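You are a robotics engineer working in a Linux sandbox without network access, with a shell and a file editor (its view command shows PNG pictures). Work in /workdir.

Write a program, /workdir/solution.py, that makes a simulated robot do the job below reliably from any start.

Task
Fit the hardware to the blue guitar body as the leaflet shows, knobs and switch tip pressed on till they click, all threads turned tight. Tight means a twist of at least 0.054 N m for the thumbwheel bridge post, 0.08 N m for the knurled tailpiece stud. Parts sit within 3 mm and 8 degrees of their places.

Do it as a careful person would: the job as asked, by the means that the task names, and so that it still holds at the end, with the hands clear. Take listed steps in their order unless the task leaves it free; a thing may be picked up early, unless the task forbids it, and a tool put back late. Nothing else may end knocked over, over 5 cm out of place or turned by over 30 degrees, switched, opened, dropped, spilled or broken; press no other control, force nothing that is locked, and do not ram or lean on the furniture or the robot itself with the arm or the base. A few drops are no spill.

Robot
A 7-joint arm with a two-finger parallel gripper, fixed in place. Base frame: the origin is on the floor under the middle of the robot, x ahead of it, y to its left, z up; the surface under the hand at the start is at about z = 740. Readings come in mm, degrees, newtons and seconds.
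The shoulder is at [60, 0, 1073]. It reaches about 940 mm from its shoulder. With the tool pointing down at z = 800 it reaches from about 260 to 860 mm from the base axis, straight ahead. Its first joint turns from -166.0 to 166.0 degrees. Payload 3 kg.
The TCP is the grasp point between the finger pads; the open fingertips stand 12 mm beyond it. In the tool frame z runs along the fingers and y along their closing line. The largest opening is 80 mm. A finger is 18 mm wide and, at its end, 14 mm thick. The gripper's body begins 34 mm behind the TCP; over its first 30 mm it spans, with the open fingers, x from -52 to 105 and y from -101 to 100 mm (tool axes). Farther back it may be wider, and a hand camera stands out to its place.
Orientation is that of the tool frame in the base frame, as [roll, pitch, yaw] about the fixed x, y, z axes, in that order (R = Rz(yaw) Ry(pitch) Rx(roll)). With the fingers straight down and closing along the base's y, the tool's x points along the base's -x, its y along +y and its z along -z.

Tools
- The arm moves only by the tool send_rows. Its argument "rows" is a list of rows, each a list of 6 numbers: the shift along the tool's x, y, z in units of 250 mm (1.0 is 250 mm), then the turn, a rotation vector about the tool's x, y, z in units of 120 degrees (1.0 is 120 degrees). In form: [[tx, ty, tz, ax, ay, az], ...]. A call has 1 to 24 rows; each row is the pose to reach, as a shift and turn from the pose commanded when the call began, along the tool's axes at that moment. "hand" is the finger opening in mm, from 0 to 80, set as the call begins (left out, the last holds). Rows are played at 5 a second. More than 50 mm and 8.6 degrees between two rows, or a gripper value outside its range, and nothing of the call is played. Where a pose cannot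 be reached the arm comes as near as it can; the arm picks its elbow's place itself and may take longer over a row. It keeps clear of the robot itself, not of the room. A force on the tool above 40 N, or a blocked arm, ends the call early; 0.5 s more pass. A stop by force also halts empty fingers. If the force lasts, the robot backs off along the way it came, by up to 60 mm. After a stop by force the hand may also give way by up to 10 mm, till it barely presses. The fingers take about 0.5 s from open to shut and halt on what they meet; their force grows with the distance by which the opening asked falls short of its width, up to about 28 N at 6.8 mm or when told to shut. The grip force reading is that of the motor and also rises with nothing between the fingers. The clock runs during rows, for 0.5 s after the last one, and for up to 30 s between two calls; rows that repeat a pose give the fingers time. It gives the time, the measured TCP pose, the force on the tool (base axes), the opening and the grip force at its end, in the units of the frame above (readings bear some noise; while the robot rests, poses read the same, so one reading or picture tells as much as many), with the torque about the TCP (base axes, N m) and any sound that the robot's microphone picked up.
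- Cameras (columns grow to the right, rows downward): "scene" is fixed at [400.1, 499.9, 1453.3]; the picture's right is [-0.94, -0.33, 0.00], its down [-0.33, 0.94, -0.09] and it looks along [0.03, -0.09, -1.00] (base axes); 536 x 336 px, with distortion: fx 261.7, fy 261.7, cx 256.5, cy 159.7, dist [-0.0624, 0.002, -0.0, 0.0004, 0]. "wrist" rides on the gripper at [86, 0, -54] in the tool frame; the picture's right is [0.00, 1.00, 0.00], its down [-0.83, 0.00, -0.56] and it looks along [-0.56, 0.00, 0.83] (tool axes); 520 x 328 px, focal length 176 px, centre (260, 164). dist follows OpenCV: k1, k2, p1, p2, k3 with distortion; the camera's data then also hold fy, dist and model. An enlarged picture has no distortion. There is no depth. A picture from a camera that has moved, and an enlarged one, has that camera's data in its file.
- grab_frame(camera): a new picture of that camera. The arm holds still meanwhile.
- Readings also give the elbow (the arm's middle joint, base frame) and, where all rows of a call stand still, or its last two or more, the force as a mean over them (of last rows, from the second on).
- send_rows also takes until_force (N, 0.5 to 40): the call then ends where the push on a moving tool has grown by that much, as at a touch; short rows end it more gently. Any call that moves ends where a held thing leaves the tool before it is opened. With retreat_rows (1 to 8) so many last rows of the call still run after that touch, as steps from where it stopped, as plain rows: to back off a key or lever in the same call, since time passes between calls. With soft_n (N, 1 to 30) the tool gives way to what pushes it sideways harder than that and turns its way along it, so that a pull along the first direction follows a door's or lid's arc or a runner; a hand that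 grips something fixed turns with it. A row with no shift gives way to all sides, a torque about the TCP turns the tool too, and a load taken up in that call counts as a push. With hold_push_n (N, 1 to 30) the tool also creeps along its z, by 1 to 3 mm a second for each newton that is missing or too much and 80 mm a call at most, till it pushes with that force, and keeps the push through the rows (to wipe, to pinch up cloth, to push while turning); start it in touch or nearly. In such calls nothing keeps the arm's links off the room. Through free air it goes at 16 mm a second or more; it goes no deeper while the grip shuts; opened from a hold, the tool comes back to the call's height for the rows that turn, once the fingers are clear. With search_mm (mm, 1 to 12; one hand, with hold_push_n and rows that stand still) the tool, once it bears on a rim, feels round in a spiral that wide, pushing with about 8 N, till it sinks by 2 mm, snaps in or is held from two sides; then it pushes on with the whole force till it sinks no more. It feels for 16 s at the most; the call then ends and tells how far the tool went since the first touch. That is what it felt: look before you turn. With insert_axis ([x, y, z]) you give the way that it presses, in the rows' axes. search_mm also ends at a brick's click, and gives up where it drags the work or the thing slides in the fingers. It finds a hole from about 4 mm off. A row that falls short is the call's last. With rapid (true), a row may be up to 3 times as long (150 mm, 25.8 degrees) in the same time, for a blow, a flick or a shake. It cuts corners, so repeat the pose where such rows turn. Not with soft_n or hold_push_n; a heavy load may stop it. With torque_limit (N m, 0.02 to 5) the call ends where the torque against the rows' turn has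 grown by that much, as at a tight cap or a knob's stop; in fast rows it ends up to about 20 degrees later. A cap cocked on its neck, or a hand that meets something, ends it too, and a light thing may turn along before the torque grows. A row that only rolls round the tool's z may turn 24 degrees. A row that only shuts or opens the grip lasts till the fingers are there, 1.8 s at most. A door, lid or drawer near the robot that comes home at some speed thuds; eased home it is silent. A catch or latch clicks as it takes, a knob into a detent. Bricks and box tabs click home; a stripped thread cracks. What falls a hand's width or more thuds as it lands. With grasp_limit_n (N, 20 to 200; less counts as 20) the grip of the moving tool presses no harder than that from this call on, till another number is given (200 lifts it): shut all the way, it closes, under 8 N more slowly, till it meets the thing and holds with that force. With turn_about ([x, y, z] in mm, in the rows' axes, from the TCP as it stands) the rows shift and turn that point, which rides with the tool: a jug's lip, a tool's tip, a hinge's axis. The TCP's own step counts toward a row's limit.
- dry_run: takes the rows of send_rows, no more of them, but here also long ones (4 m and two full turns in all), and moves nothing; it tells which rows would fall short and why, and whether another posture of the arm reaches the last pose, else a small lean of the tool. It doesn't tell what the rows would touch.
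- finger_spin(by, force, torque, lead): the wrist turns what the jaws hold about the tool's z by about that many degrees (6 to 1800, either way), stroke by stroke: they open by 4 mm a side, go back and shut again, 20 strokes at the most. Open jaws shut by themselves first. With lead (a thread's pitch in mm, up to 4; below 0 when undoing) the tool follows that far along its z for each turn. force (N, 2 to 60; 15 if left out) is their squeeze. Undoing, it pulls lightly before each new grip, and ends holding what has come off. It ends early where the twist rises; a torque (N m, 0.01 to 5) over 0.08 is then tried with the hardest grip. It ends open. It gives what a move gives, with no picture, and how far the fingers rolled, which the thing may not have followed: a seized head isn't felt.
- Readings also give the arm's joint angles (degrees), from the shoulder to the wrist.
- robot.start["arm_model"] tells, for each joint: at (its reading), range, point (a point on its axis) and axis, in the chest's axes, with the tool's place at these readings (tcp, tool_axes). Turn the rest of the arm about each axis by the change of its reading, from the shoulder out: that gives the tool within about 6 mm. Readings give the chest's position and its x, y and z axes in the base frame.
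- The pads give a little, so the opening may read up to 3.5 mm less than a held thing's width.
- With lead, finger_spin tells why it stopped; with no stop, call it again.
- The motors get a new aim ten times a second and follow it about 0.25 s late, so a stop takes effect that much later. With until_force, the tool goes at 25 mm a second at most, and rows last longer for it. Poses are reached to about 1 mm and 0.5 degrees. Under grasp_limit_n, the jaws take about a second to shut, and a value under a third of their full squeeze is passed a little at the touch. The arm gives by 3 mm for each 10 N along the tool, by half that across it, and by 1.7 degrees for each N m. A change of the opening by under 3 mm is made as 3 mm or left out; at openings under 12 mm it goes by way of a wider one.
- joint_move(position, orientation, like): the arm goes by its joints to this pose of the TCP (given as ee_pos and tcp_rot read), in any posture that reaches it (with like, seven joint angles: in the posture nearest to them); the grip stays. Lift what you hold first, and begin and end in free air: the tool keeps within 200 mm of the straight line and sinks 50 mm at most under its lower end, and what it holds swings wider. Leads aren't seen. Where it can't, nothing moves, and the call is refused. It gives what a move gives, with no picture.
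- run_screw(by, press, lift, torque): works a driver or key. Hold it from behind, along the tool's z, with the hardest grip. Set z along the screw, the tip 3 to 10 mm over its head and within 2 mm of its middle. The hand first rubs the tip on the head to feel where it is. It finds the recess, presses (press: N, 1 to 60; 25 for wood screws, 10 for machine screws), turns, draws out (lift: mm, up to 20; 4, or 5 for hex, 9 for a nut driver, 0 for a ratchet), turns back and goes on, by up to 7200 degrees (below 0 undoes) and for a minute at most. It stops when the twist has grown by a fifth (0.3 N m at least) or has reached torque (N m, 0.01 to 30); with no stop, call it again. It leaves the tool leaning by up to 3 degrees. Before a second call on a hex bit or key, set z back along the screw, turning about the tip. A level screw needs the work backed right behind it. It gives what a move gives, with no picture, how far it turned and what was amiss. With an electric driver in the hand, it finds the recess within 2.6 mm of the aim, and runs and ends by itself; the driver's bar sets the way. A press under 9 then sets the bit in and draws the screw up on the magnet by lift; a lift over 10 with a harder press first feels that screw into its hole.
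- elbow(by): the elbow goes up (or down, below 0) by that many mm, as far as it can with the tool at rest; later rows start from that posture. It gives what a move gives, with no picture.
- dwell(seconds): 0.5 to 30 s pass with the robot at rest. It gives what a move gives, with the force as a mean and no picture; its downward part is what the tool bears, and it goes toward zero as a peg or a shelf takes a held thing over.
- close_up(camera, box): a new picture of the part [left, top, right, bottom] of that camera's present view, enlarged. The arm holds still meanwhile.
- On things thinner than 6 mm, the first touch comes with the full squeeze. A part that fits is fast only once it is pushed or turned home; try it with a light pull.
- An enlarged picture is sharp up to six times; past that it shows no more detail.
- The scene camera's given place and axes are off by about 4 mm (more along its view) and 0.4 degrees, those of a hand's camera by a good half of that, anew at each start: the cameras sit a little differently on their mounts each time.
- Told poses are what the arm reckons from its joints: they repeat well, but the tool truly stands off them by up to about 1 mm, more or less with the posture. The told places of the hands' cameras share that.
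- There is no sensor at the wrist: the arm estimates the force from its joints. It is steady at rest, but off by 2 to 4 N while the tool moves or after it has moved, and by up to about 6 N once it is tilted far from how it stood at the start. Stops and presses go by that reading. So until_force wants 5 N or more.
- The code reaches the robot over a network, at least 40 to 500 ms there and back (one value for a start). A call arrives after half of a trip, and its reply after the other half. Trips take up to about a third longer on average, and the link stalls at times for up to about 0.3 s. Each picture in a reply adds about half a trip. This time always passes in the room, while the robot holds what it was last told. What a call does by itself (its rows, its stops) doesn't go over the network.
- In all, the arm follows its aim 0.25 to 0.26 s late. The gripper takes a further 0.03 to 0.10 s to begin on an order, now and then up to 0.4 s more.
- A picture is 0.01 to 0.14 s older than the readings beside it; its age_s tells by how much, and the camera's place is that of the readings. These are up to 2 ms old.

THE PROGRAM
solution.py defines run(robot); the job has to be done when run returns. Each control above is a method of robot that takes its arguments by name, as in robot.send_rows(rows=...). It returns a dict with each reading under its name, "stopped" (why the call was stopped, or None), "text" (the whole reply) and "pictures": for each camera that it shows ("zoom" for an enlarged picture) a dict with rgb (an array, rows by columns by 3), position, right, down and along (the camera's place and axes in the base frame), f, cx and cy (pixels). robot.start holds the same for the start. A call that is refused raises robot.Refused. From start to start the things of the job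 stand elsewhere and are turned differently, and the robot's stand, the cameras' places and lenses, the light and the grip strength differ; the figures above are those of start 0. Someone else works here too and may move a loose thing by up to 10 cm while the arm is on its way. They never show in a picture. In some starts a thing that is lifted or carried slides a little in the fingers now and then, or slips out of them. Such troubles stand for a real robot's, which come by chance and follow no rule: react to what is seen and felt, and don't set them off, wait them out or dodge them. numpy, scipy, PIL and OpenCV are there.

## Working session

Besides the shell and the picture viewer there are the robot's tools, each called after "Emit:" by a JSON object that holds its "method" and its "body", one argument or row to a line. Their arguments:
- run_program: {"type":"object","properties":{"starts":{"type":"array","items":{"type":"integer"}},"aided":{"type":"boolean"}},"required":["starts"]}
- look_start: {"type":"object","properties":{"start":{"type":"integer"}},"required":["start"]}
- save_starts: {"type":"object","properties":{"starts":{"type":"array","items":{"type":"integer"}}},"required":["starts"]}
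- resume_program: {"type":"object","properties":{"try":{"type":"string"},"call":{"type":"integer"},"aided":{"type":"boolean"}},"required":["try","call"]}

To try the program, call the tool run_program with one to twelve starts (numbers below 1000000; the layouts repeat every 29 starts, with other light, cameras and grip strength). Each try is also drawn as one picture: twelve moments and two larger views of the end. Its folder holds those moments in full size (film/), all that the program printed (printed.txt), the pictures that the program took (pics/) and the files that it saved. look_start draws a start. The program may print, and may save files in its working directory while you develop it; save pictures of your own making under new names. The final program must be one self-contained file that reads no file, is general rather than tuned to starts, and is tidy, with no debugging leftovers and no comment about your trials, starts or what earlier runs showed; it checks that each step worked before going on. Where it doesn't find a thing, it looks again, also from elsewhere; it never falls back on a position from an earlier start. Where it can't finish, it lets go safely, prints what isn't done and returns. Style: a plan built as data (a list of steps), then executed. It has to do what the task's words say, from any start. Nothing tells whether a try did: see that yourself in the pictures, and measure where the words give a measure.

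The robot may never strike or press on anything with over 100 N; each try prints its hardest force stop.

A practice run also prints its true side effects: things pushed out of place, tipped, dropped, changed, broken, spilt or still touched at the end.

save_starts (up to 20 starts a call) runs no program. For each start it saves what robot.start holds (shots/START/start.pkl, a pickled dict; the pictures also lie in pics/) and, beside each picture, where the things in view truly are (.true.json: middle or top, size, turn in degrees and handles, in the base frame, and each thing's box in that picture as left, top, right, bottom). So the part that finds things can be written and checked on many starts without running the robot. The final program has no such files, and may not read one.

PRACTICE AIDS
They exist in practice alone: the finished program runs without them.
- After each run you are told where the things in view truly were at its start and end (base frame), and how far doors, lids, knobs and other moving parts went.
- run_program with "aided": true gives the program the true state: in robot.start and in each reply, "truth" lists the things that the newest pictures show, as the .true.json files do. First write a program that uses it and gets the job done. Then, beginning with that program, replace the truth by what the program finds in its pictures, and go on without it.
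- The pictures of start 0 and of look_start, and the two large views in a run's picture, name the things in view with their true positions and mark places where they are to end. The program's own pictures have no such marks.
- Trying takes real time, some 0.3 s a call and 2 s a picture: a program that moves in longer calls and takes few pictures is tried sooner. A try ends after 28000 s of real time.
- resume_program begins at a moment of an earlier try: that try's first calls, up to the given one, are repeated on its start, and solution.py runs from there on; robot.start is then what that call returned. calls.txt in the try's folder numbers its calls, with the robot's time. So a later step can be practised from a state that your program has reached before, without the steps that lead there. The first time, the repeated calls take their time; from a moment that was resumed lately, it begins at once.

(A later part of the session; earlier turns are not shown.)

```bash
cd /workdir && cat src/30_vision.py src/35_colour.py
```

```text
# ---------------------------------------------------------------------------
# Pictures, and fitting shapes to their edges.
# ---------------------------------------------------------------------------

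class View:
    """A picture with its camera, and the things that the hand puts in the line of sight."""

    def __init__(self, rgb, camera, focal, middle, screens=()):
        self.rgb, self.camera, self.focal, self.middle, self.screens = rgb, camera, focal, middle, list(screens)
        self.smooth = cv2.GaussianBlur(rgb.astype(np.float32), (0, 0), 0.8)
        self.size = np.array(rgb.shape[1::-1])

    @classmethod
    def of(cls, picture, correction=np.eye(4), screens=()):
        rgb, focal, middle = picture["rgb"], picture["f"], np.array([picture["cx"], picture["cy"]]) - 0.5
        if picture.get("dist") is not None:
            lens, ideal = (np.array([[focal, 0, middle[0]], [0, f, middle[1]], [0, 0, 1]]) for f in (picture["fy"], focal))
            rgb = cv2.undistort(rgb, lens, np.asarray(picture["dist"], float), None, ideal)
        axes = Rotation.from_matrix(np.c_[picture["right"], picture["down"], picture["along"]]).as_matrix()
        return cls(rgb, pose(picture["position"], axes) @ correction, focal, middle, screens)

    def levelled(self, points, scale):
        """The view turned to look straight down on some points at scale pixels per mm, and which pixels it fills."""
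        camera = pose(self.eye, np.diag([1.0, -1, -1]))
        local = apply(inverse(camera), points)
        focal = scale * local[:, 2].mean()
        pixels = focal * local[:, :2] / np.maximum(local[:, 2:], local[:, 2].mean() / 2)
        middle, size = -pixels.min(0), np.ptp(pixels, axis=0).astype(int) + 2
        rays = np.dstack([(np.indices(size).T - middle) / focal, np.ones(size[::-1])]) * (1, -1, -1)
        source = self.project(self.eye + 100 * rays)[0]
        finer = self.focal / self.project(points.mean(0))[1] / scale
        rgb = cv2.GaussianBlur(self.rgb, (0, 0), float(np.clip(0.4 * finer, 0.3, 4)))
        rgb = cv2.remap(rgb, source.astype(np.float32), None, cv2.INTER_LINEAR, borderMode=cv2.BORDER_REPLICATE)
        return View(rgb, camera, focal, middle, self.screens), self.inside(source, 0)

    @property
    def eye(self):
        return self.camera[:3, 3]

    def project(self, points):
        local = (points - self.eye) @ self.camera[:3, :3]
        depth = np.maximum(local[..., 2], 1.0)
        return self.middle + self.focal * local[..., :2] / depth[..., None], depth

    def rays(self, pixels):
        flat = (np.asarray(pixels, float) - self.middle) / self.focal
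        return np.concatenate([flat, np.ones_like(flat[..., :1])], -1) @ self.camera[:3, :3].T

    def on_level(self, pixels, z):
        rays = self.rays(pixels)
        return self.eye + rays * ((z - self.eye[2]) / np.minimum(rays[..., 2:], -1e-3))

    def inside(self, pixels, margin=2):
        return ((pixels > margin) & (pixels < self.size - 1 - margin)).all(-1)

    def unscreened(self, points, screens=()):
        clear = np.ones(len(points), bool)
        for thing in [*self.screens, *screens]:
            clear &= ~thing.hides(points, self.eye)
        return clear

    def outline(self, shape, place, screens=()):
        """The shape's visible edge samples: indices, pixels, normals and pixels per mm."""
        chosen = shape.visible_edges(apply(inverse(place), self.eye))
        points = apply(place, shape.at[chosen])
        pixels, depth = self.project(points)
        along = self.project(points + 0.1 * shape.tangent[chosen] @ place[:3, :3].T)[0] - pixels
        scale = self.focal / depth
        keep = self.inside(pixels) & (np.linalg.norm(along, axis=1) > 0.02 * scale)
        keep[keep] = self.unscreened(points[keep], screens)
        return chosen[keep], pixels[keep], unit(along[keep]) @ [[0, 1], [-1, 0]], scale[keep]

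    def contrast(self, pixels, normals, reach):
        """How strongly the colour steps across each sample, at every pixel within reach."""
        steps = np.arange(-reach - 1, reach + 2)[:, None]
        line = pixels[:, None] + steps * normals[:, None]
        side = (normals @ [[0, 1], [-1, 0]])[:, None]
        left, centre, right = (
            cv2.remap(self.smooth, (line + k * side).astype(np.float32), None, cv2.INTER_LINEAR,
                      borderMode=cv2.BORDER_REPLICATE) for k in (-1.5, 0, 1.5))
        colour = (left + centre + right) / 3
        across = np.linalg.norm(colour[:, 2:] - colour[:, :-2], axis=2) / 2
        lengthwise = np.linalg.norm(right - left, axis=2)[:, 1:-1] / 3
        return np.maximum(across - lengthwise, 0) / (colour.mean((1, 2))[:, None] + 40)

    def match(self, shape, place, reach, screens=()):
        """Pairs the shape's edge samples with picture edges up to reach mm away."""
        chosen, pixels, normals, scale = self.outline(shape, place, screens)
        if not len(chosen):
            return chosen, pixels, normals, scale, np.zeros(0)
        span = int(np.clip(np.ceil(reach * np.median(scale)), 2, 40)) + 1
        contrast = self.contrast(pixels, normals, span)
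        before, middle, after = contrast[:, :-2], contrast[:, 1:-1], contrast[:, 2:]
        offsets = np.arange(1 - span, span)
        strength = middle ** 2 / (middle ** 2 + EDGE_CONTRAST ** 2) * ((middle >= before) & (middle >= after))
        best = (strength * np.sqrt(middle) * np.exp(-1.5 * (offsets / span) ** 2)).argmax(1)
        pick = np.arange(len(best)), best
        bend = np.maximum(2 * middle[pick] - before[pick] - after[pick], 1e-9)
        found = offsets[best] + np.clip((after[pick] - before[pick]) / (2 * bend), -0.5, 0.5)
        return chosen, pixels + found[:, None] * normals, normals, scale, strength[pick] * shape.length[chosen]

    def residuals(self, thing, match, reach):
        """For the matched samples of a thing: their places, errors, gradients and weights."""
        chosen, found, normals, scale, weight = match
        points = apply(thing.place, thing.shape.at[chosen])
        error, gradient = self.misfit(points, found, normals, scale)
        return points, error, gradient, weight / (1 + (error / np.maximum(0.5 * reach, 0.7 / scale)) ** 2) ** 2

    def misfit(self, points, found, normals, scale):
        """Distances (mm) from projected points to their matched edges, and gradients by the points."""
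        pixels, depth = self.project(points)
        slope = np.c_[normals, -(normals * (pixels - self.middle)).sum(1) / self.focal]
        gradient = slope @ self.camera[:3, :3].T * (self.focal / depth / scale)[:, None]
        return ((pixels - found) * normals).sum(1) / scale, gradient


EDGE_CONTRAST = 0.04
REACHES = (2.0, 1.5, 1.0, 0.7, 0.5, 0.4)


def nudge(place, step, pivot):
    """Shifts a pose by step[:3] and turns it by the rotation vector step[3:] about a pivot."""
    return pose(pivot + step[:3]) @ turn(step[3:]) @ pose(-pivot) @ place


def fit(shape, place, views, reaches=REACHES, give=(30, 30, 30, 30, 30, 30), screens=()):
    """Moves a shape onto its edges in the views; give is how freely it shifts and turns (base axes)."""
    start, stiffness = place, np.diag(0.2 / np.square(give))
    for reach in reaches:
        matches = [(view, view.match(shape, place, reach, screens)) for view in views]
        for _ in range(3):
            pivot = apply(place, shape.centre)
            moved = np.r_[pivot - apply(start, shape.centre), rotation_vector(place @ inverse(start))]
            normal, pull = stiffness.copy(), stiffness @ moved
            for view, match in matches:
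                points, error, gradient, weight = view.residuals(Thing(shape, place), match, reach)
                rows = np.c_[gradient, np.radians(np.cross(points - pivot, gradient))]
                normal += rows.T @ (rows * weight[:, None])
                pull += rows.T @ (weight * error)
            place = nudge(place, -np.linalg.solve(normal, pull), pivot)
    return place


def fit_camera(sights, unknown):
    """The change of a camera's place that best fits pairs of a view and a thing in it. One thing moves as well."""
    stiffness = np.diag(0.2 / np.square((3, 3, 5, 0.3, 0.3, 0.3, 9, 9, 9, 0.01, 0.01, 3)))
    change, moved = np.eye(4), np.zeros(12)
    for reach in (2.5, *REACHES):
        matches = [(view, thing, view.match(thing.shape, thing.place, reach)) for view, thing in sights]
        for _ in range(3):
            normal, pull = stiffness.copy(), stiffness @ moved
            for view, thing, match in matches:
                points, error, gradient, weight = view.residuals(thing, match, reach)
                by_eye, by_thing = (np.radians(np.cross(points - pivot, gradient)) for pivot in (view.eye, thing.centre))
                axes, free = view.camera[:3, :3], thing is unknown
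                rows = np.c_[-gradient @ axes, -by_eye @ axes, free * gradient, free * by_thing]
                normal += rows.T @ (rows * weight[:, None])
                pull += rows.T @ (weight * error)
            step = -np.linalg.solve(normal, pull)
            moved, motion = moved + step, pose(step[:3]) @ turn(step[3:6])
            change, unknown.place = change @ motion, nudge(unknown.place, step[6:], unknown.centre)
            for view, _ in sights:
                view.camera = view.camera @ motion
    return change


def edge_support(shape, place, views, screens=(), slack=0.3):
    """The length of the shape's visible edges that the views bear out, and their whole length."""
    borne = whole = 0.0
    for view in views:
        chosen, found, normals, scale, weight = view.match(shape, place, slack, screens)
        error = view.misfit(apply(place, shape.at[chosen]), found, normals, scale)[0]
        borne += (weight * np.exp(-0.5 * (error / np.maximum(slack, 0.8 / scale)) ** 2)).sum()
        whole += shape.length[chosen].sum()
    return borne, whole


class EdgeMap:
    """A view's edges by direction, widened so that roughly placed shapes can be scored on them."""

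    DIRECTIONS = 8

    def __init__(self, view, near, grain):
        self.view = view
        scale = view.focal / view.project(near)[1]
        size = np.round(view.size * min(1.0, 3.0 / grain / scale)).astype(int)
        image = cv2.GaussianBlur(cv2.resize(view.rgb.astype(np.float32), size, interpolation=cv2.INTER_AREA), (0, 0), 0.8)
        dx, dy = (cv2.Sobel(image, cv2.CV_32F, *order, scale=1 / 8) for order in ((1, 0), (0, 1)))
        xx, xy, yy = (dx * dx).sum(2), (dx * dy).sum(2), (dy * dy).sum(2)
        brightness = cv2.blur(image.mean(2), (5, 5)) + 40
        self.size = np.round(view.size * min(1.0, 1.5 / grain / scale)).astype(int)
        layers = []
        for angle in np.arange(self.DIRECTIONS) * np.pi / self.DIRECTIONS:
            c, s = np.float32(np.cos(angle)), np.float32(np.sin(angle))
            across = np.maximum(c * c * xx + 2 * c * s * xy + s * s * yy, 0)
            contrast = np.maximum(np.sqrt(across) - 1.5 * np.sqrt(np.maximum(xx + yy - across, 0)), 0) / brightness
            layer = contrast ** 2 / (contrast ** 2 + EDGE_CONTRAST ** 2) * (across / (xx + yy + 1e-6))
            layer = cv2.resize(cv2.dilate(layer, np.ones((3, 3))), self.size, interpolation=cv2.INTER_AREA)
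            layers.append(cv2.GaussianBlur(layer, (0, 0), 0.6) - 0.3)
        self.layers = np.array(layers)

    def cells(self, pixels):
        return (pixels + 0.5) * self.size / self.view.size - 0.5

    def scores(self, shape, place, offsets):
        """The shape's score at each offset from a place."""
        chosen, pixels, normals, _ = self.view.outline(shape, place)
        layers = np.round(np.arctan2(normals[:, 1], normals[:, 0]) * self.DIRECTIONS / np.pi).astype(int) % self.DIRECTIONS
        weights = shape.length[chosen]
        centre = apply(place, shape.centre)
        moves = self.cells(self.view.project(centre + offsets)[0]) - self.cells(self.view.project(centre)[0])
        low, high = np.floor(moves.min(0)).astype(int), np.ceil(moves.max(0)).astype(int) + 1
        pad = int(max(np.abs(low).max(), np.abs(high).max())) + 1
        if getattr(self, "pad", -1) < pad:
            self.pad, self.padded = pad, np.pad(self.layers, ((0, 0), (pad, pad), (pad, pad)))
        windows = np.lib.stride_tricks.sliding_window_view(self.padded, (high - low)[::-1], (1, 2))
        column, row = (np.round(self.cells(pixels)).astype(int) + low + self.pad).T
        total = np.tensordot(weights.astype(np.float32), windows[layers, row, column], 1)
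        return ndimage.map_coordinates(total, (moves - low).T[::-1], order=1, mode="nearest")


def search(shape, places, edge_maps, offsets):
    """The best of the places, at its best offset."""
    scores = np.array([sum(edges.scores(shape, place, offsets) for edges in edge_maps) for place in places])
    which, offset = np.unravel_index(scores.argmax(), scores.shape)
    return pose(offsets[offset]) @ places[which]


# ---------------------------------------------------------------------------
# Colours, and finding things by their colours and edges.
# ---------------------------------------------------------------------------

# Each material from deep shade to glare, in a light that gives the mat the colour MAT_GREEN.
MAT_GREEN = (95, 112, 95)
COLOURS = {
    "mat": [(42, 50, 42), (65, 76, 64), (91, 107, 90), (118, 136, 116)],
    "walnut": [(60, 43, 33), (90, 66, 52), (120, 90, 74), (150, 116, 98)],
    "maple": [(87, 63, 39), (140, 110, 75), (198, 162, 116), (254, 207, 152), (310, 250, 185)],
    "bare wood": [(12, 29, 38), (45, 30, 18), (76, 49, 29), (111, 78, 52), (148, 103, 68), (189, 135, 85)],
    "blue": [(13, 28, 37), (20, 45, 62), (38, 86, 128), (60, 102, 144), (104, 131, 164), (140, 156, 182), (180, 186, 204)],
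    "paper": [(48, 73, 97), (106, 122, 130), (109, 103, 94), (184, 170, 156), (225, 210, 194)],
    "cream": [(99, 83, 61), (150, 132, 105), (207, 184, 148), (255, 226, 188), (320, 290, 240)],
    "black": [(20, 17, 15), (40, 36, 34), (60, 55, 52), (90, 84, 78)],
    "chrome": [(65, 60, 52), (101, 94, 84), (147, 137, 125), (207, 194, 181), (280, 262, 245), (400, 400, 400)],
    "gold": [(75, 42, 8), (102, 65, 10), (146, 104, 35), (215, 160, 54), (290, 224, 105), (380, 300, 150), (450, 380, 224)],
    "amber": [(87, 53, 10), (130, 85, 20), (182, 120, 30), (200, 140, 60), (241, 181, 112), (280, 208, 153)],
    "orange": [(90, 42, 10), (140, 68, 18), (192, 100, 32), (220, 130, 80)],
}


def greenish(rgb):
    red, green, blue = np.moveaxis(rgb.astype(float), -1, 0)
    return (green > 1.02 * red + 2) & (green > 1.02 * blue + 2)


class Palette:
    """How like each material the colours of one camera are."""

    def __init__(self, view):
        gain = np.median(view.rgb[greenish(view.rgb)], axis=0) / MAT_GREEN
        bins = self.tint(np.indices((64, 64, 64)).reshape(3, -1).T * 4 + 1.5)
        self.tables = {None: np.ones(len(bins), np.float32)}
        for material, colours in COLOURS.items():
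            tints = self.tint(np.minimum([0.6 * np.array(colours[0]), *colours] * gain, 255))
            likeness = [1 / (1 + np.square(np.square(bins - tint).sum(1) / 4)) for tint in tints]
            self.tables[material] = np.max([0.5 * likeness[0], *likeness[1:]], 0)

    @staticmethod
    def tint(rgb):
        red, green, blue = np.log(rgb + 25, dtype=np.float32).T
        return np.c_[(red - green) / 0.05, (blue - green) / 0.075, (red + 2 * green + blue) / 0.8]

    def likeness(self, material, view):
        return self.tables[material][(view.rgb.astype(np.int32) >> 2) @ (4096, 64, 1)]


def patches(view, shape, place):
    """The polygons (in 16ths of a pixel) that a shape covers in a view, with their materials, from far to near."""
    camera = inverse(view.camera) @ place
    eye = inverse(camera)[:3, 3]
    pieces = [(solid.points, solid.material)
              for solid in sorted(shape.solids, key=lambda solid: -np.square(solid.centre - eye).sum())]
    pieces += [(outline, material) for outline, normal, material in shape.markings if normal @ (eye - outline[0]) > 0]
    for points, material in pieces:
        points = apply(camera, points)
        ahead = points[:, 2] > 20
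        if not ahead.all():
            front, behind = points[ahead, None], points[~ahead]
            cuts = front + (behind - front) * (front[..., 2:] - 20) / (front[..., 2:] - behind[:, 2:])
            points = np.vstack([points[ahead], cuts.reshape(-1, 3)])
        if len(points):
            yield cv2.convexHull(np.int32(16 * (view.middle + view.focal * points[:, :2] / points[:, 2:]))), material


class ColourMap:
    """How much better each material explains a view's pixels than the things known to be there."""

    def __init__(self, view, palette, known, frame, scale):
        view, filled = view.levelled(frame, scale)
        self.view, self.palette, self.layers = view, palette, {}
        masks = {material: np.zeros(view.size[::-1], np.uint8) for material in ("mat", "paper", None)}
        for thing in [*known, *view.screens]:
            for polygon, material in patches(view, thing.shape, thing.place):
                mask = masks.setdefault(material, np.zeros_like(masks[None]))
                cv2.fillConvexPoly(mask, polygon, 1, shift=4)
        brush = np.ones((2 * int(np.ceil(scale)) + 1,) * 2)
        self.explained = np.max([cv2.dilate(mask, brush) * palette.likeness(material, view)
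                                 for material, mask in masks.items()], 0)
        self.counts = np.float32(filled & (masks["mat"] > masks[None] + cv2.dilate(masks["paper"], brush, iterations=3)))

    def layer(self, material):
        if material not in self.layers:
            gain = self.palette.likeness(material, self.view) - self.explained
            self.layers[material] = np.maximum(gain, -0.4 if material == "chrome" else -1) * self.counts
        return self.layers[material]

    def scores(self, shape, attitude, centres):
        """With the shape's centre at each point: the area (square mm) it explains anew, and the share of it in view."""
        result = np.zeros((2, len(centres)))
        pixels = self.view.project(centres)[0]
        seen = self.view.inside(pixels, -1)
        if not seen.any():
            return result
        middle = centres[seen].mean(0)
        pieces = list(patches(self.view, shape, pose(middle) @ attitude @ pose(-shape.centre)))
        materials = sorted({material for _, material in pieces if material})
        corners = np.vstack([polygon[:, 0] for polygon, _ in pieces]) // 16
        low, size = corners.min(0), np.ptp(corners, axis=0) + 2
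        template = np.zeros((*size[::-1], len(materials)), np.float32)
        for polygon, material in pieces:
            cv2.fillConvexPoly(template, polygon - 16 * low, [float(material == m) for m in materials], shift=4)
        pixel, distance = self.view.project(middle)
        moves = np.round(pixels[seen] - pixel).astype(int)
        first = moves.min(0)

        def overlap(image, weights):
            window = cv2.warpAffine(image, np.c_[np.eye(2), -low - first], size + moves.max(0) - first,
                                    flags=cv2.INTER_NEAREST)
            return cv2.matchTemplate(window, weights, cv2.TM_CCORR)[tuple((moves - first).T[::-1])]

        result[0, seen] = sum(overlap(self.layer(material), template[..., k]) for k, material in enumerate(materials))
        result[1, seen] = overlap(self.counts, template.sum(2)) / max(template.sum(), 1)
        return result * [[(distance / self.view.focal) ** 2], [1]]

    def blobs(self, material, radius, centres):
        """How much more of a material there is within a radius of each point than round about, and if it is in view."""
        pixels, depth = self.view.project(centres)
        seen = self.view.inside(pixels, 0)
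        layer, scale = np.maximum(self.layer(material), 0), self.view.focal / np.median(depth)
        inner, outer = (cv2.GaussianBlur(layer, (0, 0), k * radius * scale) for k in (0.5, 1.0))
        return np.array([ndimage.map_coordinates(image, pixels.T[::-1], order=0) * seen
                         for image in (inner - 1.5 * outer, self.counts)])


def mean_over_views(results):
    total, share = sum(results)
    return total / np.maximum(share, 1)


def by_colour(maps, shape):
    """A function that scores a shape in an attitude at many centres by the area that it explains."""
    return lambda attitude, centres: mean_over_views(colours.scores(shape, attitude, centres) for colours in maps)


def peaks(scores, centres, count, apart):
    """The indices of the highest scores at places well apart."""
    scores, found = scores.copy(), []
    for _ in range(count):
        found.append(scores.argmax())
        scores[np.linalg.norm(centres - centres[found[-1]], axis=1) < apart] = -np.inf
    return found


def likeliest(score, shape, attitudes, centres):
    """The highest score of a shape in any of the attitudes at any of the centres, and its place there."""
    scores = np.array([score(attitude, centres) for attitude in attitudes])
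    which, spot = np.unravel_index(scores.argmax(), scores.shape)
    return scores.max(), pose(centres[spot]) @ attitudes[which] @ pose(-shape.centre)


def improve(score, shape, place, axes, steps, reach=0):
    """Turns and shifts a shape, step by step, to where it scores highest. The first shift may reach farther."""
    for step, axis in itertools.product(steps, axes):
        attitudes = [pose(axes=place[:3, :3]) @ turn(axis, angle) for angle in sorted({0, step, -step})]
        offsets = lattice((2.4 + reach, 2.4 + reach, 4), 1.2 if reach else 0.8)
        (best, place), reach = likeliest(score, shape, attitudes, apply(place, shape.centre) + offsets), 0
    return best, place
```

```bash
cd /workdir && for s in 1 3 5 16 18; do echo "== $s"; grep -E -B2 "refused|no clear way" runs/016_start$s/notes.txt | grep -v "^--" | cut -c1-170 | head -n 24; done
```

```text
== 1
#562 p94 t1108 glance [0.1 -0.1 -0] 72 120
#566 p94 t1116 at route < travel < park < fetch < carry_out
#566 p94 t1116 PRINT Trouble: there is no clear way.
#595 p100 t1157 glance [-0 0.1 0] 98 133
#599 p100 t1167 at route < travel < park < fetch < carry_out
#599 p100 t1167 PRINT Trouble: there is no clear way.
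#627 p106 t1229 glance [-0.2 0 0] 98 135
#631 p106 t1239 at route < travel < park < fetch < carry_out
#631 p106 t1239 PRINT Trouble: there is no clear way.
#701 p125 t1398 glance [0.1 -0 0] 87 138
#706 p125 t1409 at route < travel < park < fetch < carry_out
#706 p125 t1409 PRINT Trouble: there is no clear way.
#735 p131 t1456 glance [0 0.2 -0] 90 136
#739 p131 t1466 at route < travel < park < fetch < carry_out
#739 p131 t1466 PRINT Trouble: there is no clear way.
#766 p135 t1512 glance [0.1 0.1 -0] 98 136
#773 p135 t1528 at call < swing_to < travel < park < fetch
#773 p135 t1528 PRINT Trouble: joint_move was refused: it found no way there; nothing moved.
#800 p141 t1569 glance [0 0.1 0] 92 134
#805 p141 t1580 at route < travel < park < fetch < carry_out
#805 p141 t1580 PRINT Trouble: there is no clear way.
== 3
#358 p72 t615 pick stud 89 w 14.8 28.8 cost 1.8 tool [-0.6 0 -0.8] held [0.79 0 -0.61] [-15.5 -0 20.8] park None
#360 p72 t620 at call < swing_to < travel < pick < fetch
#360 p72 t620 PRINT Trouble: joint_move was refused: it found no way there; nothing moved.
#377 p76 t642 pick stud 90 w 14.8 28.8 cost 1.9 tool [-0.6 0 -0.8] held [0.79 0 -0.61] [-15.5 -0 20.8] park None
#379 p76 t647 at call < swing_to < travel < pick < fetch
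#379 p76 t647 PRINT Trouble: joint_move was refused: it found no way there; nothing moved.
#396 p80 t670 pick stud 90 w 14.8 28.8 cost 2 tool [-0.61 0 -0.79] held [0.79 0 -0.61] [-15.5 -0 20.8] park None
#398 p80 t679 at call < swing_to < travel < pick < fetch
#398 p80 t679 PRINT Trouble: joint_move was refused: it found no way there; nothing moved.
== 5
#832 p133 t1724 glance [-0.1 -0 0] 108 166
#838 p133 t1741 at call < swing_to < travel < park < fetch
#838 p133 t1741 PRINT Trouble: joint_move was refused: it found no way there; nothing moved.
#862 p138 t1788 pick gold knob 85 w 24.8 38.8 cost 0 tool [-0.53 0 -0.85] held [0.79 0 -0.61] [-7.9 -0 13.6] park 0
#864 p138 t1797 at call < swing_to < travel < pick < fetch
#864 p138 t1797 PRINT Trouble: joint_move was refused: it found no way there; nothing moved.
#881 p142 t1826 pick gold knob 85 w 24.8 38.8 cost 0.8 tool [0.82 -0 -0.58] held [-0.5 0 -0.87] [5 -0 16.2] park 0
#883 p142 t1832 at call < swing_to < travel < pick < fetch
#883 p142 t1832 PRINT Trouble: joint_move was refused: it found no way there; nothing moved.
#949 p160 t1961 glance [0.1 1.1 0] 183 226
#955 p160 t1977 at call < swing_to < travel < present < press
#955 p160 t1977 PRINT Trouble: joint_move was refused: it found no way there; nothing moved.
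#957 p160 t1982 PRINT Trouble: joint_move was refused: it found no way there; nothing moved.
#959 p160 t1987 PRINT Trouble: joint_move was refused: it found no way there; nothing moved.
== 16
#560 p88 t1102 glance [-0.4 -0.4 0] 61 75
#567 p88 t1118 at call < swing_to < travel < present < start_thread
#567 p88 t1118 PRINT Trouble: joint_move was refused: it found no way there; nothing moved.
#570 p88 t1124 PRINT Trouble: joint_move was refused: it found no way there; nothing moved.
#599 p94 t1179 glance [0 -0.4 -0] 74 88
#604 p94 t1189 at call < swing_to < travel < present < start_thread
#604 p94 t1189 PRINT Trouble: joint_move was refused: it found no way there; nothing moved.
== 18
#322 p63 t628 at pick < fetch < carry_out < _carry2
#322 p63 t628 PRINT Trouble: the stud does not show under the fingers.
#328 p64 t637 PRINT Trouble: there is no clear way.
#332 p65 t641 PRINT Trouble: there is no clear way.
#560 p94 t1146 glance [0.1 -0.2 0] 81 142
#566 p94 t1160 at call < swing_to < travel < park < fetch
#566 p94 t1160 PRINT Trouble: joint_move was refused: it found no way there; nothing moved.
#599 p102 t1243 glance [-0.1 0.2 0] 104 141
#605 p102 t1256 at call < swing_to < travel < park < fetch
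#605 p102 t1256 PRINT Trouble: joint_move was refused: it found no way there; nothing moved.
#633 p108 t1308 glance [0.1 0.3 -0] 89 135
#640 p108 t1322 at call < swing_to < travel < park < fetch
#640 p108 t1322 PRINT Trouble: joint_move was refused: it found no way there; nothing moved.
```

```bash
cd /workdir && p(){ sed -n "$2,$3p" runs/016_start$1/mycalls.txt | sed -E 's/cpu[0-9.]+ //; s/F\[[^]]*\]//' | cut -c1-175; echo; }; p 3 358 361; p 3 396 399;  p 5 835 839; p 5 862 865; p 5 881 884; p 5 952 960; p 16 564 571; p 18 563 567; p 18 320 333; p 1 563 567; grep -n -m3 -i "refus" runs/016_start3/calls.txt
```

```text
#358 t614.7 close_up {} [-29.6, 570.2, 836.9] [-179.7, -0.1, -73.7]  w20.5 q[94, 26, 5, 121, -5, 33, -4]  
#359 t618.1 send_rows {'rows': 2} [-29.7, 570.5, 882.5] [-179.6, -0.1, -73.7]  w20.5 q[93, 20, 6, 121, -4, 38, -4]  
#360 t620.4 joint_move {} [7.4, 533.5, 824.6] [-162.6, 6.7, -122.2]  w20.5 q[125, 27, -25, 125, -9, 38, 52]  
#361 t621.4 send_rows {'rows': 1, 'hand': 26.5} [7.5, 533.6, 824.7] [-162.6, 6.7, -122.1]  w26.4 q[125, 27, -25, 125, -9, 38, 52]  

#396 t669.6 close_up {} [-2.5, 607.8, 836.2] [-180.0, -0.1, -104.3]  w32.3 q[93, 30, 3, 114, -2, 36, 22]  
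#397 t677.1 send_rows {'rows': 2} [-2.8, 607.5, 881.7] [-180.0, -0.1, -104.3]  w32.3 q[92, 25, 4, 114, -2, 41, 22]  
#398 t679.0 joint_move {} [19.2, 553.6, 826.1] [-164.3, 11.5, -136.7]  w32.3 q[124, 30, -26, 121, -9, 40, 66]  
#399 t680.1 send_rows {'rows': 1, 'hand': 38.3} [19.1, 553.6, 826.0] [-164.3, 11.5, -136.6]  w38.6 q[124, 30, -26, 121, -9, 40, 65]  

#835 t1730.3 send_rows {'rows': 1, 'hand': 0.0} [187.9, 465.2, 759.9] [179.9, -5.1, 133.6]  w24.0 q[81, 27, -4, 138, 28, 13, 97]  
#836 t1732.9 send_rows {'rows': 8, 'until_force': 14} [188.4, 465.3, 789.5] [179.9, -5.1, 133.6]  w23.8 q[84, 22, -7, 140, 25, 16, 100]  
#837 t1736.3 send_rows {'rows': 11} [188.4, 465.1, 1098.7] [179.9, -5.1, 133.6]  w23.8 q[81, -14, -7, 130, 3, 61, 119]  
#838 t1741.3 send_rows {'rows': 20} [105.8, 568.6, 1098.5] [-179.8, -5.1, 144.6]  w23.8 q[86, 2, -2, 113, 5, 63, 117]  
#839 t1745.9 send_rows {'rows': 11} [105.4, 569.0, 810.0] [180.0, -5.2, 144.7]  w23.8 q[89, 28, -4, 124, 14, 26, 109]  

#862 t1788.5 close_up {} [169.3, 513.5, 842.0] [-179.9, 0.2, 84.8]  w30.7 q[78, 19, 0, 132, 0, 29, -187]  
#863 t1793.3 send_rows {'rows': 2} [169.1, 512.6, 901.5] [-179.9, 0.2, 84.8]  w30.7 q[76, 11, 1, 132, 0, 37, -187]  
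#864 t1796.9 joint_move {} [121.9, 516.7, 818.6] [-176.1, -3.6, -27.4]  w30.7 q[115, 24, -28, 134, 17, 23, -79]  
#865 t1799.0 send_rows {'rows': 1, 'hand': 36.7} [121.9, 516.6, 818.7] [-176.1, -3.6, -27.3]  w36.7 q[115, 24, -28, 134, 17, 23, -79]  

#881 t1826.0 close_up {} [170.4, 512.1, 841.1] [-180.0, 0.0, 84.4]  w36.7 q[76, 19, 2, 133, -1, 29, -186]  
#882 t1830.2 send_rows {'rows': 2} [170.3, 511.3, 901.8] [-180.0, 0.0, 84.4]  w36.7 q[75, 11, 3, 133, -1, 37, -186]  
#883 t1832.3 joint_move {} [107.5, 565.2, 811.7] [-175.3, -15.5, 62.4]  w36.7 q[111, 29, -20, 130, 41, 8, -188]  
#884 t1834.1 send_rows {'rows': 1, 'hand': 42.7} [107.0, 564.8, 811.4] [-175.5, -15.6, 62.5]  w42.7 q[111, 30, -20, 130, 41, 8, -188]  

#952 t1968.1 send_rows {'rows': 1, 'hand': 0.0} [103.0, 566.2, 767.5] [179.7, 40.3, -135.1]  w23.8 q[128, 51, -24, 122, 74, -20, -6]  
#953 t1970.7 send_rows {'rows': 8, 'until_force': 14} [103.1, 566.8, 797.0] [179.8, 40.4, -135.0]  w23.8 q[134, 49, -30, 120, 92, -16, -23]  
#954 t1972.4 send_rows {'rows': 2} [103.1, 566.7, 857.2] [179.7, 40.4, -135.1]  w23.8 q[121, 38, -17, 117, 105, -26, -48]  
#955 t1976.6 send_rows {'rows': 16} [514.0, 420.7, 857.8] [179.9, 40.3, -177.7]  w23.8 q[72, 44, -15, 99, 122, -28, -69]  
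#956 t1979.6 send_rows {'rows': 8, 'until_force': 12} [514.8, 420.7, 898.7] [179.9, 40.3, -177.7]  w23.8 q[68, 39, -10, 99, 123, -33, -75]  
#957 t1982.2 send_rows {'rows': 6} [394.7, 529.5, 856.0] [179.6, 40.6, -163.0]  w23.8 q[84, 45, -12, 98, 119, -30, -68]  
#958 t1985.2 send_rows {'rows': 8, 'until_force': 12} [394.4, 528.8, 896.1] [179.7, 40.6, -163.1]  w23.8 q[82, 40, -11, 97, 124, -33, -75]  
#959 t1987.0 send_rows {'rows': 2} [384.2, 533.9, 856.6] [179.7, 40.4, -161.9]  w23.8 q[86, 44, -13, 98, 120, -29, -69]  
#960 t1990.0 send_rows {'rows': 8, 'until_force': 12} [383.7, 533.8, 896.5] [179.7, 40.4, -161.9]  w23.8 q[83, 40, -11, 97, 124, -33, -76]  

#564 t1110.5 send_rows {'rows': 8, 'until_force': 14} [703.4, -93.5, 791.3] [179.6, 12.0, 41.8]  w2.8 q[38, 64, -55, 93, 47, 60, 108]  
#565 t1111.4 send_rows {'rows': 1} [703.3, -93.2, 790.0] [179.6, 12.0, 41.8]  w2.8 q[38, 64, -55, 93, 47, 60, 108]  
#566 t1113.0 send_rows {'rows': 1} [703.7, -93.1, 819.5] [179.6, 12.0, 41.8]  w2.8 q[39, 61, -57, 94, 45, 62, 108]  
#567 t1117.5 send_rows {'rows': 19} [329.9, -198.3, 848.9] [179.7, 11.7, 13.6]  w2.8 q[69, 41, -87, 159, 53, 44, 98]  
#568 t1120.0 send_rows {'rows': 8, 'until_force': 12} [329.8, -198.1, 888.9] [179.7, 11.7, 13.6]  w2.8 q[77, 45, -98, 159, 48, 52, 99]  
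#569 t1122.0 send_rows {'rows': 4} [330.4, -197.9, 990.4] [179.7, 11.7, 13.7]  w2.8 q[85, 55, -117, 155, 39, 70, 100]  
#570 t1123.5 send_rows {'rows': 4} [425.4, -207.7, 990.5] [-179.9, 11.9, 20.3]  w2.8 q[74, 46, -105, 140, 37, 68, 102]  
#571 t1125.3 send_rows {'rows': 2} [427.5, -220.0, 959.8] [-179.9, 11.9, 19.3]  w2.8 q[69, 44, -99, 141, 39, 63, 102]  

#563 t1152.4 send_rows {'rows': 1, 'hand': 0.0} [79.9, 683.4, 754.9] [-179.9, -22.1, -43.4]  w15.7 q[91, 59, 2, 73, -19, 66, -34]  
#564 t1154.8 send_rows {'rows': 8, 'until_force': 14} [79.7, 683.2, 784.7] [-179.9, -22.1, -43.4]  w15.7 q[91, 55, 2, 75, -19, 68, -35]  
#565 t1157.1 send_rows {'rows': 7} [79.6, 683.4, 978.1] [-180.0, -22.2, -43.4]  w15.7 q[90, 40, 4, 72, -18, 85, -39]  
#566 t1159.5 send_rows {'rows': 8} [120.1, 598.7, 978.5] [-179.7, -22.1, -47.2]  w15.7 q[87, 24, 2, 98, -17, 75, -37]  
#567 t1166.1 send_rows {'rows': 10} [318.1, 558.2, 821.8] [-179.9, -22.1, -66.3]  w15.7 q[74, 39, -6, 98, -14, 60, -36]  

#320 t626.6 send_rows {'rows': 1, 'hand': 28.8} [207.6, 690.6, 817.3] [-179.9, 0.0, -92.0]  w28.6 q[76, 46, 2, 88, -2, 46, -9]  
#321 t627.9 dwell {'seconds': 0.5} [207.6, 690.6, 817.2] [-179.9, 0.0, -92.0]  w28.6 q[76, 46, 2, 88, -2, 46, -9]  
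#322 t627.9 close_up {} [207.6, 690.6, 817.2] [-179.9, 0.0, -92.0]  w28.6 q[76, 46, 2, 88, -2, 46, -9]  
#323 t629.5 send_rows {'rows': 1, 'hand': 34.6} [207.6, 690.6, 817.2] [-179.9, 0.0, -92.0]  w34.6 q[76, 46, 2, 88, -2, 46, -9]  
#324 t631.9 send_rows {'rows': 8, 'until_force': 12} [207.7, 690.3, 857.0] [-179.9, 0.0, -92.0]  w34.6 q[76, 42, 2, 88, -2, 49, -9]  
#325 t633.0 send_rows {'rows': 1} [207.3, 690.5, 880.2] [-179.9, 0.0, -92.0]  w34.6 q[76, 40, 3, 89, -2, 51, -9]  
#326 t635.8 joint_move {} [449.8, 552.8, 880.6] [180.0, -34.0, -130.2]  w34.6 q[55, 72, -2, 28, 5, 114, 4]  
#327 t637.1 dwell {'seconds': 0.5} [449.8, 553.1, 880.7] [-180.0, -33.9, -130.1]  w34.6 q[55, 72, -2, 29, 5, 113, 4]  
#328 t637.1 close_up {} [449.8, 553.1, 880.7] [-180.0, -33.9, -130.1]  w34.6 q[55, 72, -2, 29, 5, 113, 4]  
#329 t639.0 send_rows {'rows': 1, 'hand': 40.6} [449.8, 553.1, 880.8] [-180.0, -34.0, -130.1]  w40.6 q[55, 73, -3, 27, 5, 114, 4]  
#330 t640.1 joint_move {} [449.8, 553.1, 880.7] [-180.0, -34.0, -130.1]  w40.6 q[55, 73, -3, 27, 5, 114, 4]  
#331 t641.4 dwell {'seconds': 0.5} [449.8, 553.1, 880.7] [-180.0, -34.0, -130.1]  w40.6 q[55, 73, -3, 27, 5, 114, 4]  
#332 t641.4 close_up {} [449.8, 553.1, 880.7] [-180.0, -34.0, -130.1]  w40.6 q[55, 73, -3, 27, 5, 114, 4]  
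#333 t643.1 send_rows {'rows': 1, 'hand': 46.6} [449.8, 553.1, 880.7] [-180.0, -34.0, -130.1]  w46.6 q[55, 73, -3, 27, 5, 114, 4]  

#563 t1109.3 send_rows {'rows': 1} [132.1, 795.2, 786.3] [-179.8, 0.1, -50.9]  w30.4 q[85, 74, -1, 40, 1, 65, -44]  
#564 t1112.6 send_rows {'rows': 13, 'until_force': 6} [132.6, 795.5, 755.1] [-179.8, 0.1, -50.9]  w30.4 q[85, 81, 0, 32, 0, 66, -44]  
#565 t1113.7 send_rows {'rows': 1, 'hand': 0.0} [132.7, 795.5, 755.0] [-179.8, 0.1, -50.9]  w16.0 q[85, 81, 0, 32, 0, 66, -44]  
#566 t1116.1 send_rows {'rows': 8, 'until_force': 14} [132.7, 795.4, 784.8] [-179.8, 0.1, -50.9]  w16.0 q[85, 75, 0, 40, 0, 65, -44]  
#567 t1118.7 send_rows {'rows': 8, 'until_force': 12} [132.8, 795.5, 824.6] [-179.8, 0.1, -50.9]  w16.0 q[85, 69, 0, 44, 0, 67, -44]  
```

```bash
cd /workdir && ls -l --time-style=full-iso runs/016_start*/notes.txt | awk '{print $7,$9}' | cut -c1-8,19-; cat src/20_models.py | sed -n 1,140p | grep -n -A12 -E "def (bridge_post|tailpiece_stud|knob|switch_tip)"
```

```text
04:55:41 runs/016_start0/notes.txt
04:44:06 runs/016_start1/notes.txt
04:55:14 runs/016_start10/notes.txt
04:43:10 runs/016_start13/notes.txt
04:16:42 runs/016_start15/notes.txt
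04:28:09 runs/016_start16/notes.txt
04:52:12 runs/016_start18/notes.txt
04:19:55 runs/016_start2/notes.txt
04:57:01 runs/016_start3/notes.txt
05:11:13 runs/016_start5/notes.txt
04:55:24 runs/016_start6/notes.txt
04:55:42 runs/016_start8/notes.txt
23:def bridge_post():
24-    return Shape([(lathe((1.6, 0), (2.4, 2), (2.4, 8)), "chrome"), (lathe((8.35, 8), (8.35, 12)), "chrome"),
25-                  (lathe((2, 12), (2, 23), (1.05, 24.1)), "chrome")])
26-
27-
28:def tailpiece_stud():
29-    return Shape([(lathe((3.05, 0), (3.95, 2.5), (3.95, 9)), "gold"), (lathe((7.3, 9), (7.3, 10.3)), "gold"),
30-                  (lathe((3.6, 10.3), (3.6, 17.4)), "gold"), (lathe((7.4, 17.4), (7.4, 23.4)), "gold")])
31-
32-
33-def bridge():
34-    saddles = [(np.vstack([level(rectangle(8.6, 8, y=y), 9), level(rectangle(0.6, 8, y=y), 12.6)]), "chrome")
35-               for y in 10.35 * np.arange(6) - 25.9]
36-    holes = [(level(circle(2.5, 0, y), 9), Z, None) for y in (-37, 37)]
37-    return Shape([(slab(rectangle(14, 88, 6.99), 0, 9), "chrome"), *saddles], holes)
38-
39-
40-def tailpiece():
--
50:def knob(colour):
51-    return Shape([(lathe((12.4, 0), (12.4, 13), (11.7, 14)), colour)], [(level(circle(8.1), 14.2), Z, "chrome")])
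52-
53-
54-def switch_washer():
55-    return Shape([(lathe((16.9, 0), (16.9, 1.6)), "cream")], [(level(circle(6.3), 1.6), Z, None)])
56-
57-
58:def switch_tip():
59-    return Shape([(lathe((4.9, 0), (5.05, 13), (4.05, 16.1), (0.5, 17)), "orange")])
60-
61-
62-@functools.lru_cache(maxsize=64)
63-def fingers(opening):
64-    """Both fingers in the tool's frame."""
65-    def bar(*sections):
66-        return np.array([(side * half, y + opening / 2, z) for half, inner, outer, z in sections
67-                         for side in (1, -1) for y in (inner, outer)])
68-    pieces = [(bar((6.2, 0.01, 8.6, 12), (8.7, 0.01, 8.55, 9.9), (8.8, 0.01, 8, -5.3)), "black"),
69-              (bar((6.2, 8.62, 13.3, 12), (8.7, 8.57, 13.35, 9.9), (8.8, 8.02, 13.4, -5.3)), "chrome"),
70-              (bar((8.6, 6.95, 14.6, -5.32), (10.7, 16.25, 24, -22.5)), "chrome"),
```

```bash
cd /workdir && cat dev/sub.py dev/see.py dev/t_grasp.py dev/sum.sh dev/build.sh; cp -r src /tmp/src016; grep -n "heights\|widened" src/*.py
```

```text
def sub(f,a,b,n=1):
    f='/workdir/src/'+[x for x in __import__('os').listdir('/workdir/src') if x.startswith(str(f))][0]
    s=open(f).read(); assert s.count(a)>=1,(f,a); open(f,'w').write(s.replace(a,b) if n==0 else s.replace(a,b,n))
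# see.py RUN k k ...   (k+ : draw with the state of the next picture; k- raw)
exec(open('/workdir/dev/lib.py').read())
ims=[]
for a in sys.argv[1:]:
    if '_' in a: D=tryof(a); name=a; continue
    k=int(a.rstrip('+-')); v=viewof(D,k); S=D['pics'][min(k-1+a.count('+'),len(D['pics'])-1)][3]; im=v.rgb.copy()
    if S and not a.endswith('-'):
        b=benchof(S); sc=v.screens; T=b.things()[1:]
        for t in T:
            c,px,n,s=v.outline(t.shape,t.place,[u for u in T if u is not t and u.shape is not GUITAR_BODY])
            for p in px: cv2.circle(im,tuple(int(x) for x in np.round(p)),0,(255,0,0),-1)
        if len(sc)>2:
            v.screens=sc[:1]
            for p in v.outline(sc[2].shape,sc[2].place)[1]: cv2.circle(im,tuple(int(x) for x in np.round(p)),0,(0,255,0),-1)
    cv2.putText(im,f'{name[-8:]} {a}',(5,18),0,.55,(255,255,0),2); ims.append(im)
save('/tmp/o.png',tile(ims,3))
exec(open('/workdir/dev/lib.py').read())
cv2.setNumThreads(1)
def note(*a): pass
class Fake:
    def __init__(s,start): s.start=start
STEPS=[("black humbucker",BRIDGE_CAVITY,-18,-18),("cream humbucker",NECK_CAVITY,-18,-18),("ring",BRIDGE_CAVITY,0,0),("ring",NECK_CAVITY,0,0),*[("stud",a,-1.5,-8.7) for a in STUD_BUSHINGS],*[("post",a,-3,-7) for a in POST_BUSHINGS],("bridge",(-48.5,0),5,5),("tailpiece",(-95.5,0),0,1.6),*[("gold knob",a,1.5,1.5) for a in VOLUME_SHAFTS],*[("black knob",a,1.5,1.5) for a in TONE_SHAFTS],("washer",SWITCH,0,0),("tip",SWITCH,9.5,9.5)]
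for s in map(int,sys.argv[1:]):
    D=loadrun(s); b=loadbench(s,D); arm=Arm(Fake(pickle.load(open(f'/workdir/shots/{s}/start.pkl','rb'))))
    R,_=pickle.load(open(f'/tmp/loc{s}.pkl','rb'))
    b.loose=[Thing(KINDS[KN[t['name']]].shape,g[0],KN[t['name']]) for t,g in R if g]
    b.loose+=[Thing(KINDS[n].shape,P,n) for n,P in pickle.load(open(f'/tmp/loose{s}.pkl','rb')) if b.missing(KINDS[n])>0 and n=='tip']
    print('start',s,len(b.loose)); T0=time.time()
    for name,at,h,home in STEPS:
        ps=[p for p in b.loose if p.name==name]
        if not ps: print('  none',name); continue
        p=min(ps,key=lambda p:tilt_of(p.place)); seats=[b.guitar@shift(*at,h)@turn(Z,y) for y in KINDS[name].yaws]; out=''; odd=False
        for k in range(5):
            t=time.time(); g=Planner(arm,b,[p]).grasp(p,seats); t=time.time()-t
            out+=' |T%.0f r%.0f '%(tilt_of(p.place),np.linalg.norm(p.centre[:2]))
            if g is None: out+='NONE %.1fs'%t; odd=True; break
            pit=np.degrees(np.arcsin(g.tool[2,0])); sd=np.degrees(np.arcsin(g.tool[2,1])); phi=np.degrees(np.arctan2(g.held.place[0,2],-g.held.place[2,2]))
            out+='c%.1f w%.0f/%.0f p%.0f s%.0f phi%.0f%s %.1fs'%(g.cost,g.width,g.opening,pit,sd,phi,' G' if g.grounded else '',t); odd|=g.cost>2 or t>3
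            if g.parking is None: break
            p.place=g.parking.place; out+=' ->z%.0f'%(p.corners[:,2].min()-740)
        if odd: print('  %-8s'%name[:8],out)
        b.loose.remove(p); p.place=b.guitar@shift(*at,home); b.fitted.append(p)
    print('  total %.0f s'%(time.time()-T0))
#!/bin/sh
# sum.sh RUN : one line per start with steps reached and troubles
for d in $(ls -d /workdir/runs/$1_start* | sort -V); do
 echo "== ${d##*/} $(grep -E 'END' $d/notes.txt) stops40: $(grep -c 'limit at 40' $d/mycalls.txt)"
 awk '/STEP/{s=$5} /PRINT|CRASH/{n=$1" "$2; $1=$2=$3=$4=""; printf "  %s s%s%s\n", n, s, $0}' $d/notes.txt | sed 's/  */ /g; s/Trouble: //' | cut -c1-130 | head -${2:-12}
done
cd /workdir; cat src/*.py dev/devrun.py $1 > solution.py; python -c "import solution" && python -m pyflakes solution.py 2>/dev/null; wc -l solution.py
src/30_vision.py:181:    """A view's edges by direction, widened so that roughly placed shapes can be scored on them."""
src/40_bench.py:4:# The bench as a map of heights, to keep the arm clear of what stands there.
src/40_bench.py:13:        self.heights = np.full(self.SIZE[::-1], floor, np.float32)
src/40_bench.py:14:        self.widened = {0: self.heights}
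src/40_bench.py:26:        patch = self.heights[low[1]:high[1], low[0]:high[0]]
src/40_bench.py:37:        if margin not in self.widened:
src/40_bench.py:39:            self.widened[margin] = cv2.dilate(self.heights, cv2.getStructuringElement(form, (2 * margin + 1,) * 2))
src/40_bench.py:41:        return self.widened[margin][cells[..., 1], cells[..., 0]]
src/50_arm.py:88:    heights = (-34, -22.5, -5.4, -5.3, 9.9, 12)
src/50_arm.py:89:    return [np.interp(z, heights, values) for values in
src/50_arm.py:96:    heights = [12, 9.9, 6, 2, -2, -5.3, -9, -13, -17, -22.5, -28, -34]
src/50_arm.py:97:    return np.array([(x, side * (opening / 2 + y), z) for z, half, inner, outer in zip(heights, *finger_section(heights))
src/85_fitting.py:21:    """A part's way to its seat. The heights are those of its underside as it meets the seat and when it is home."""
```

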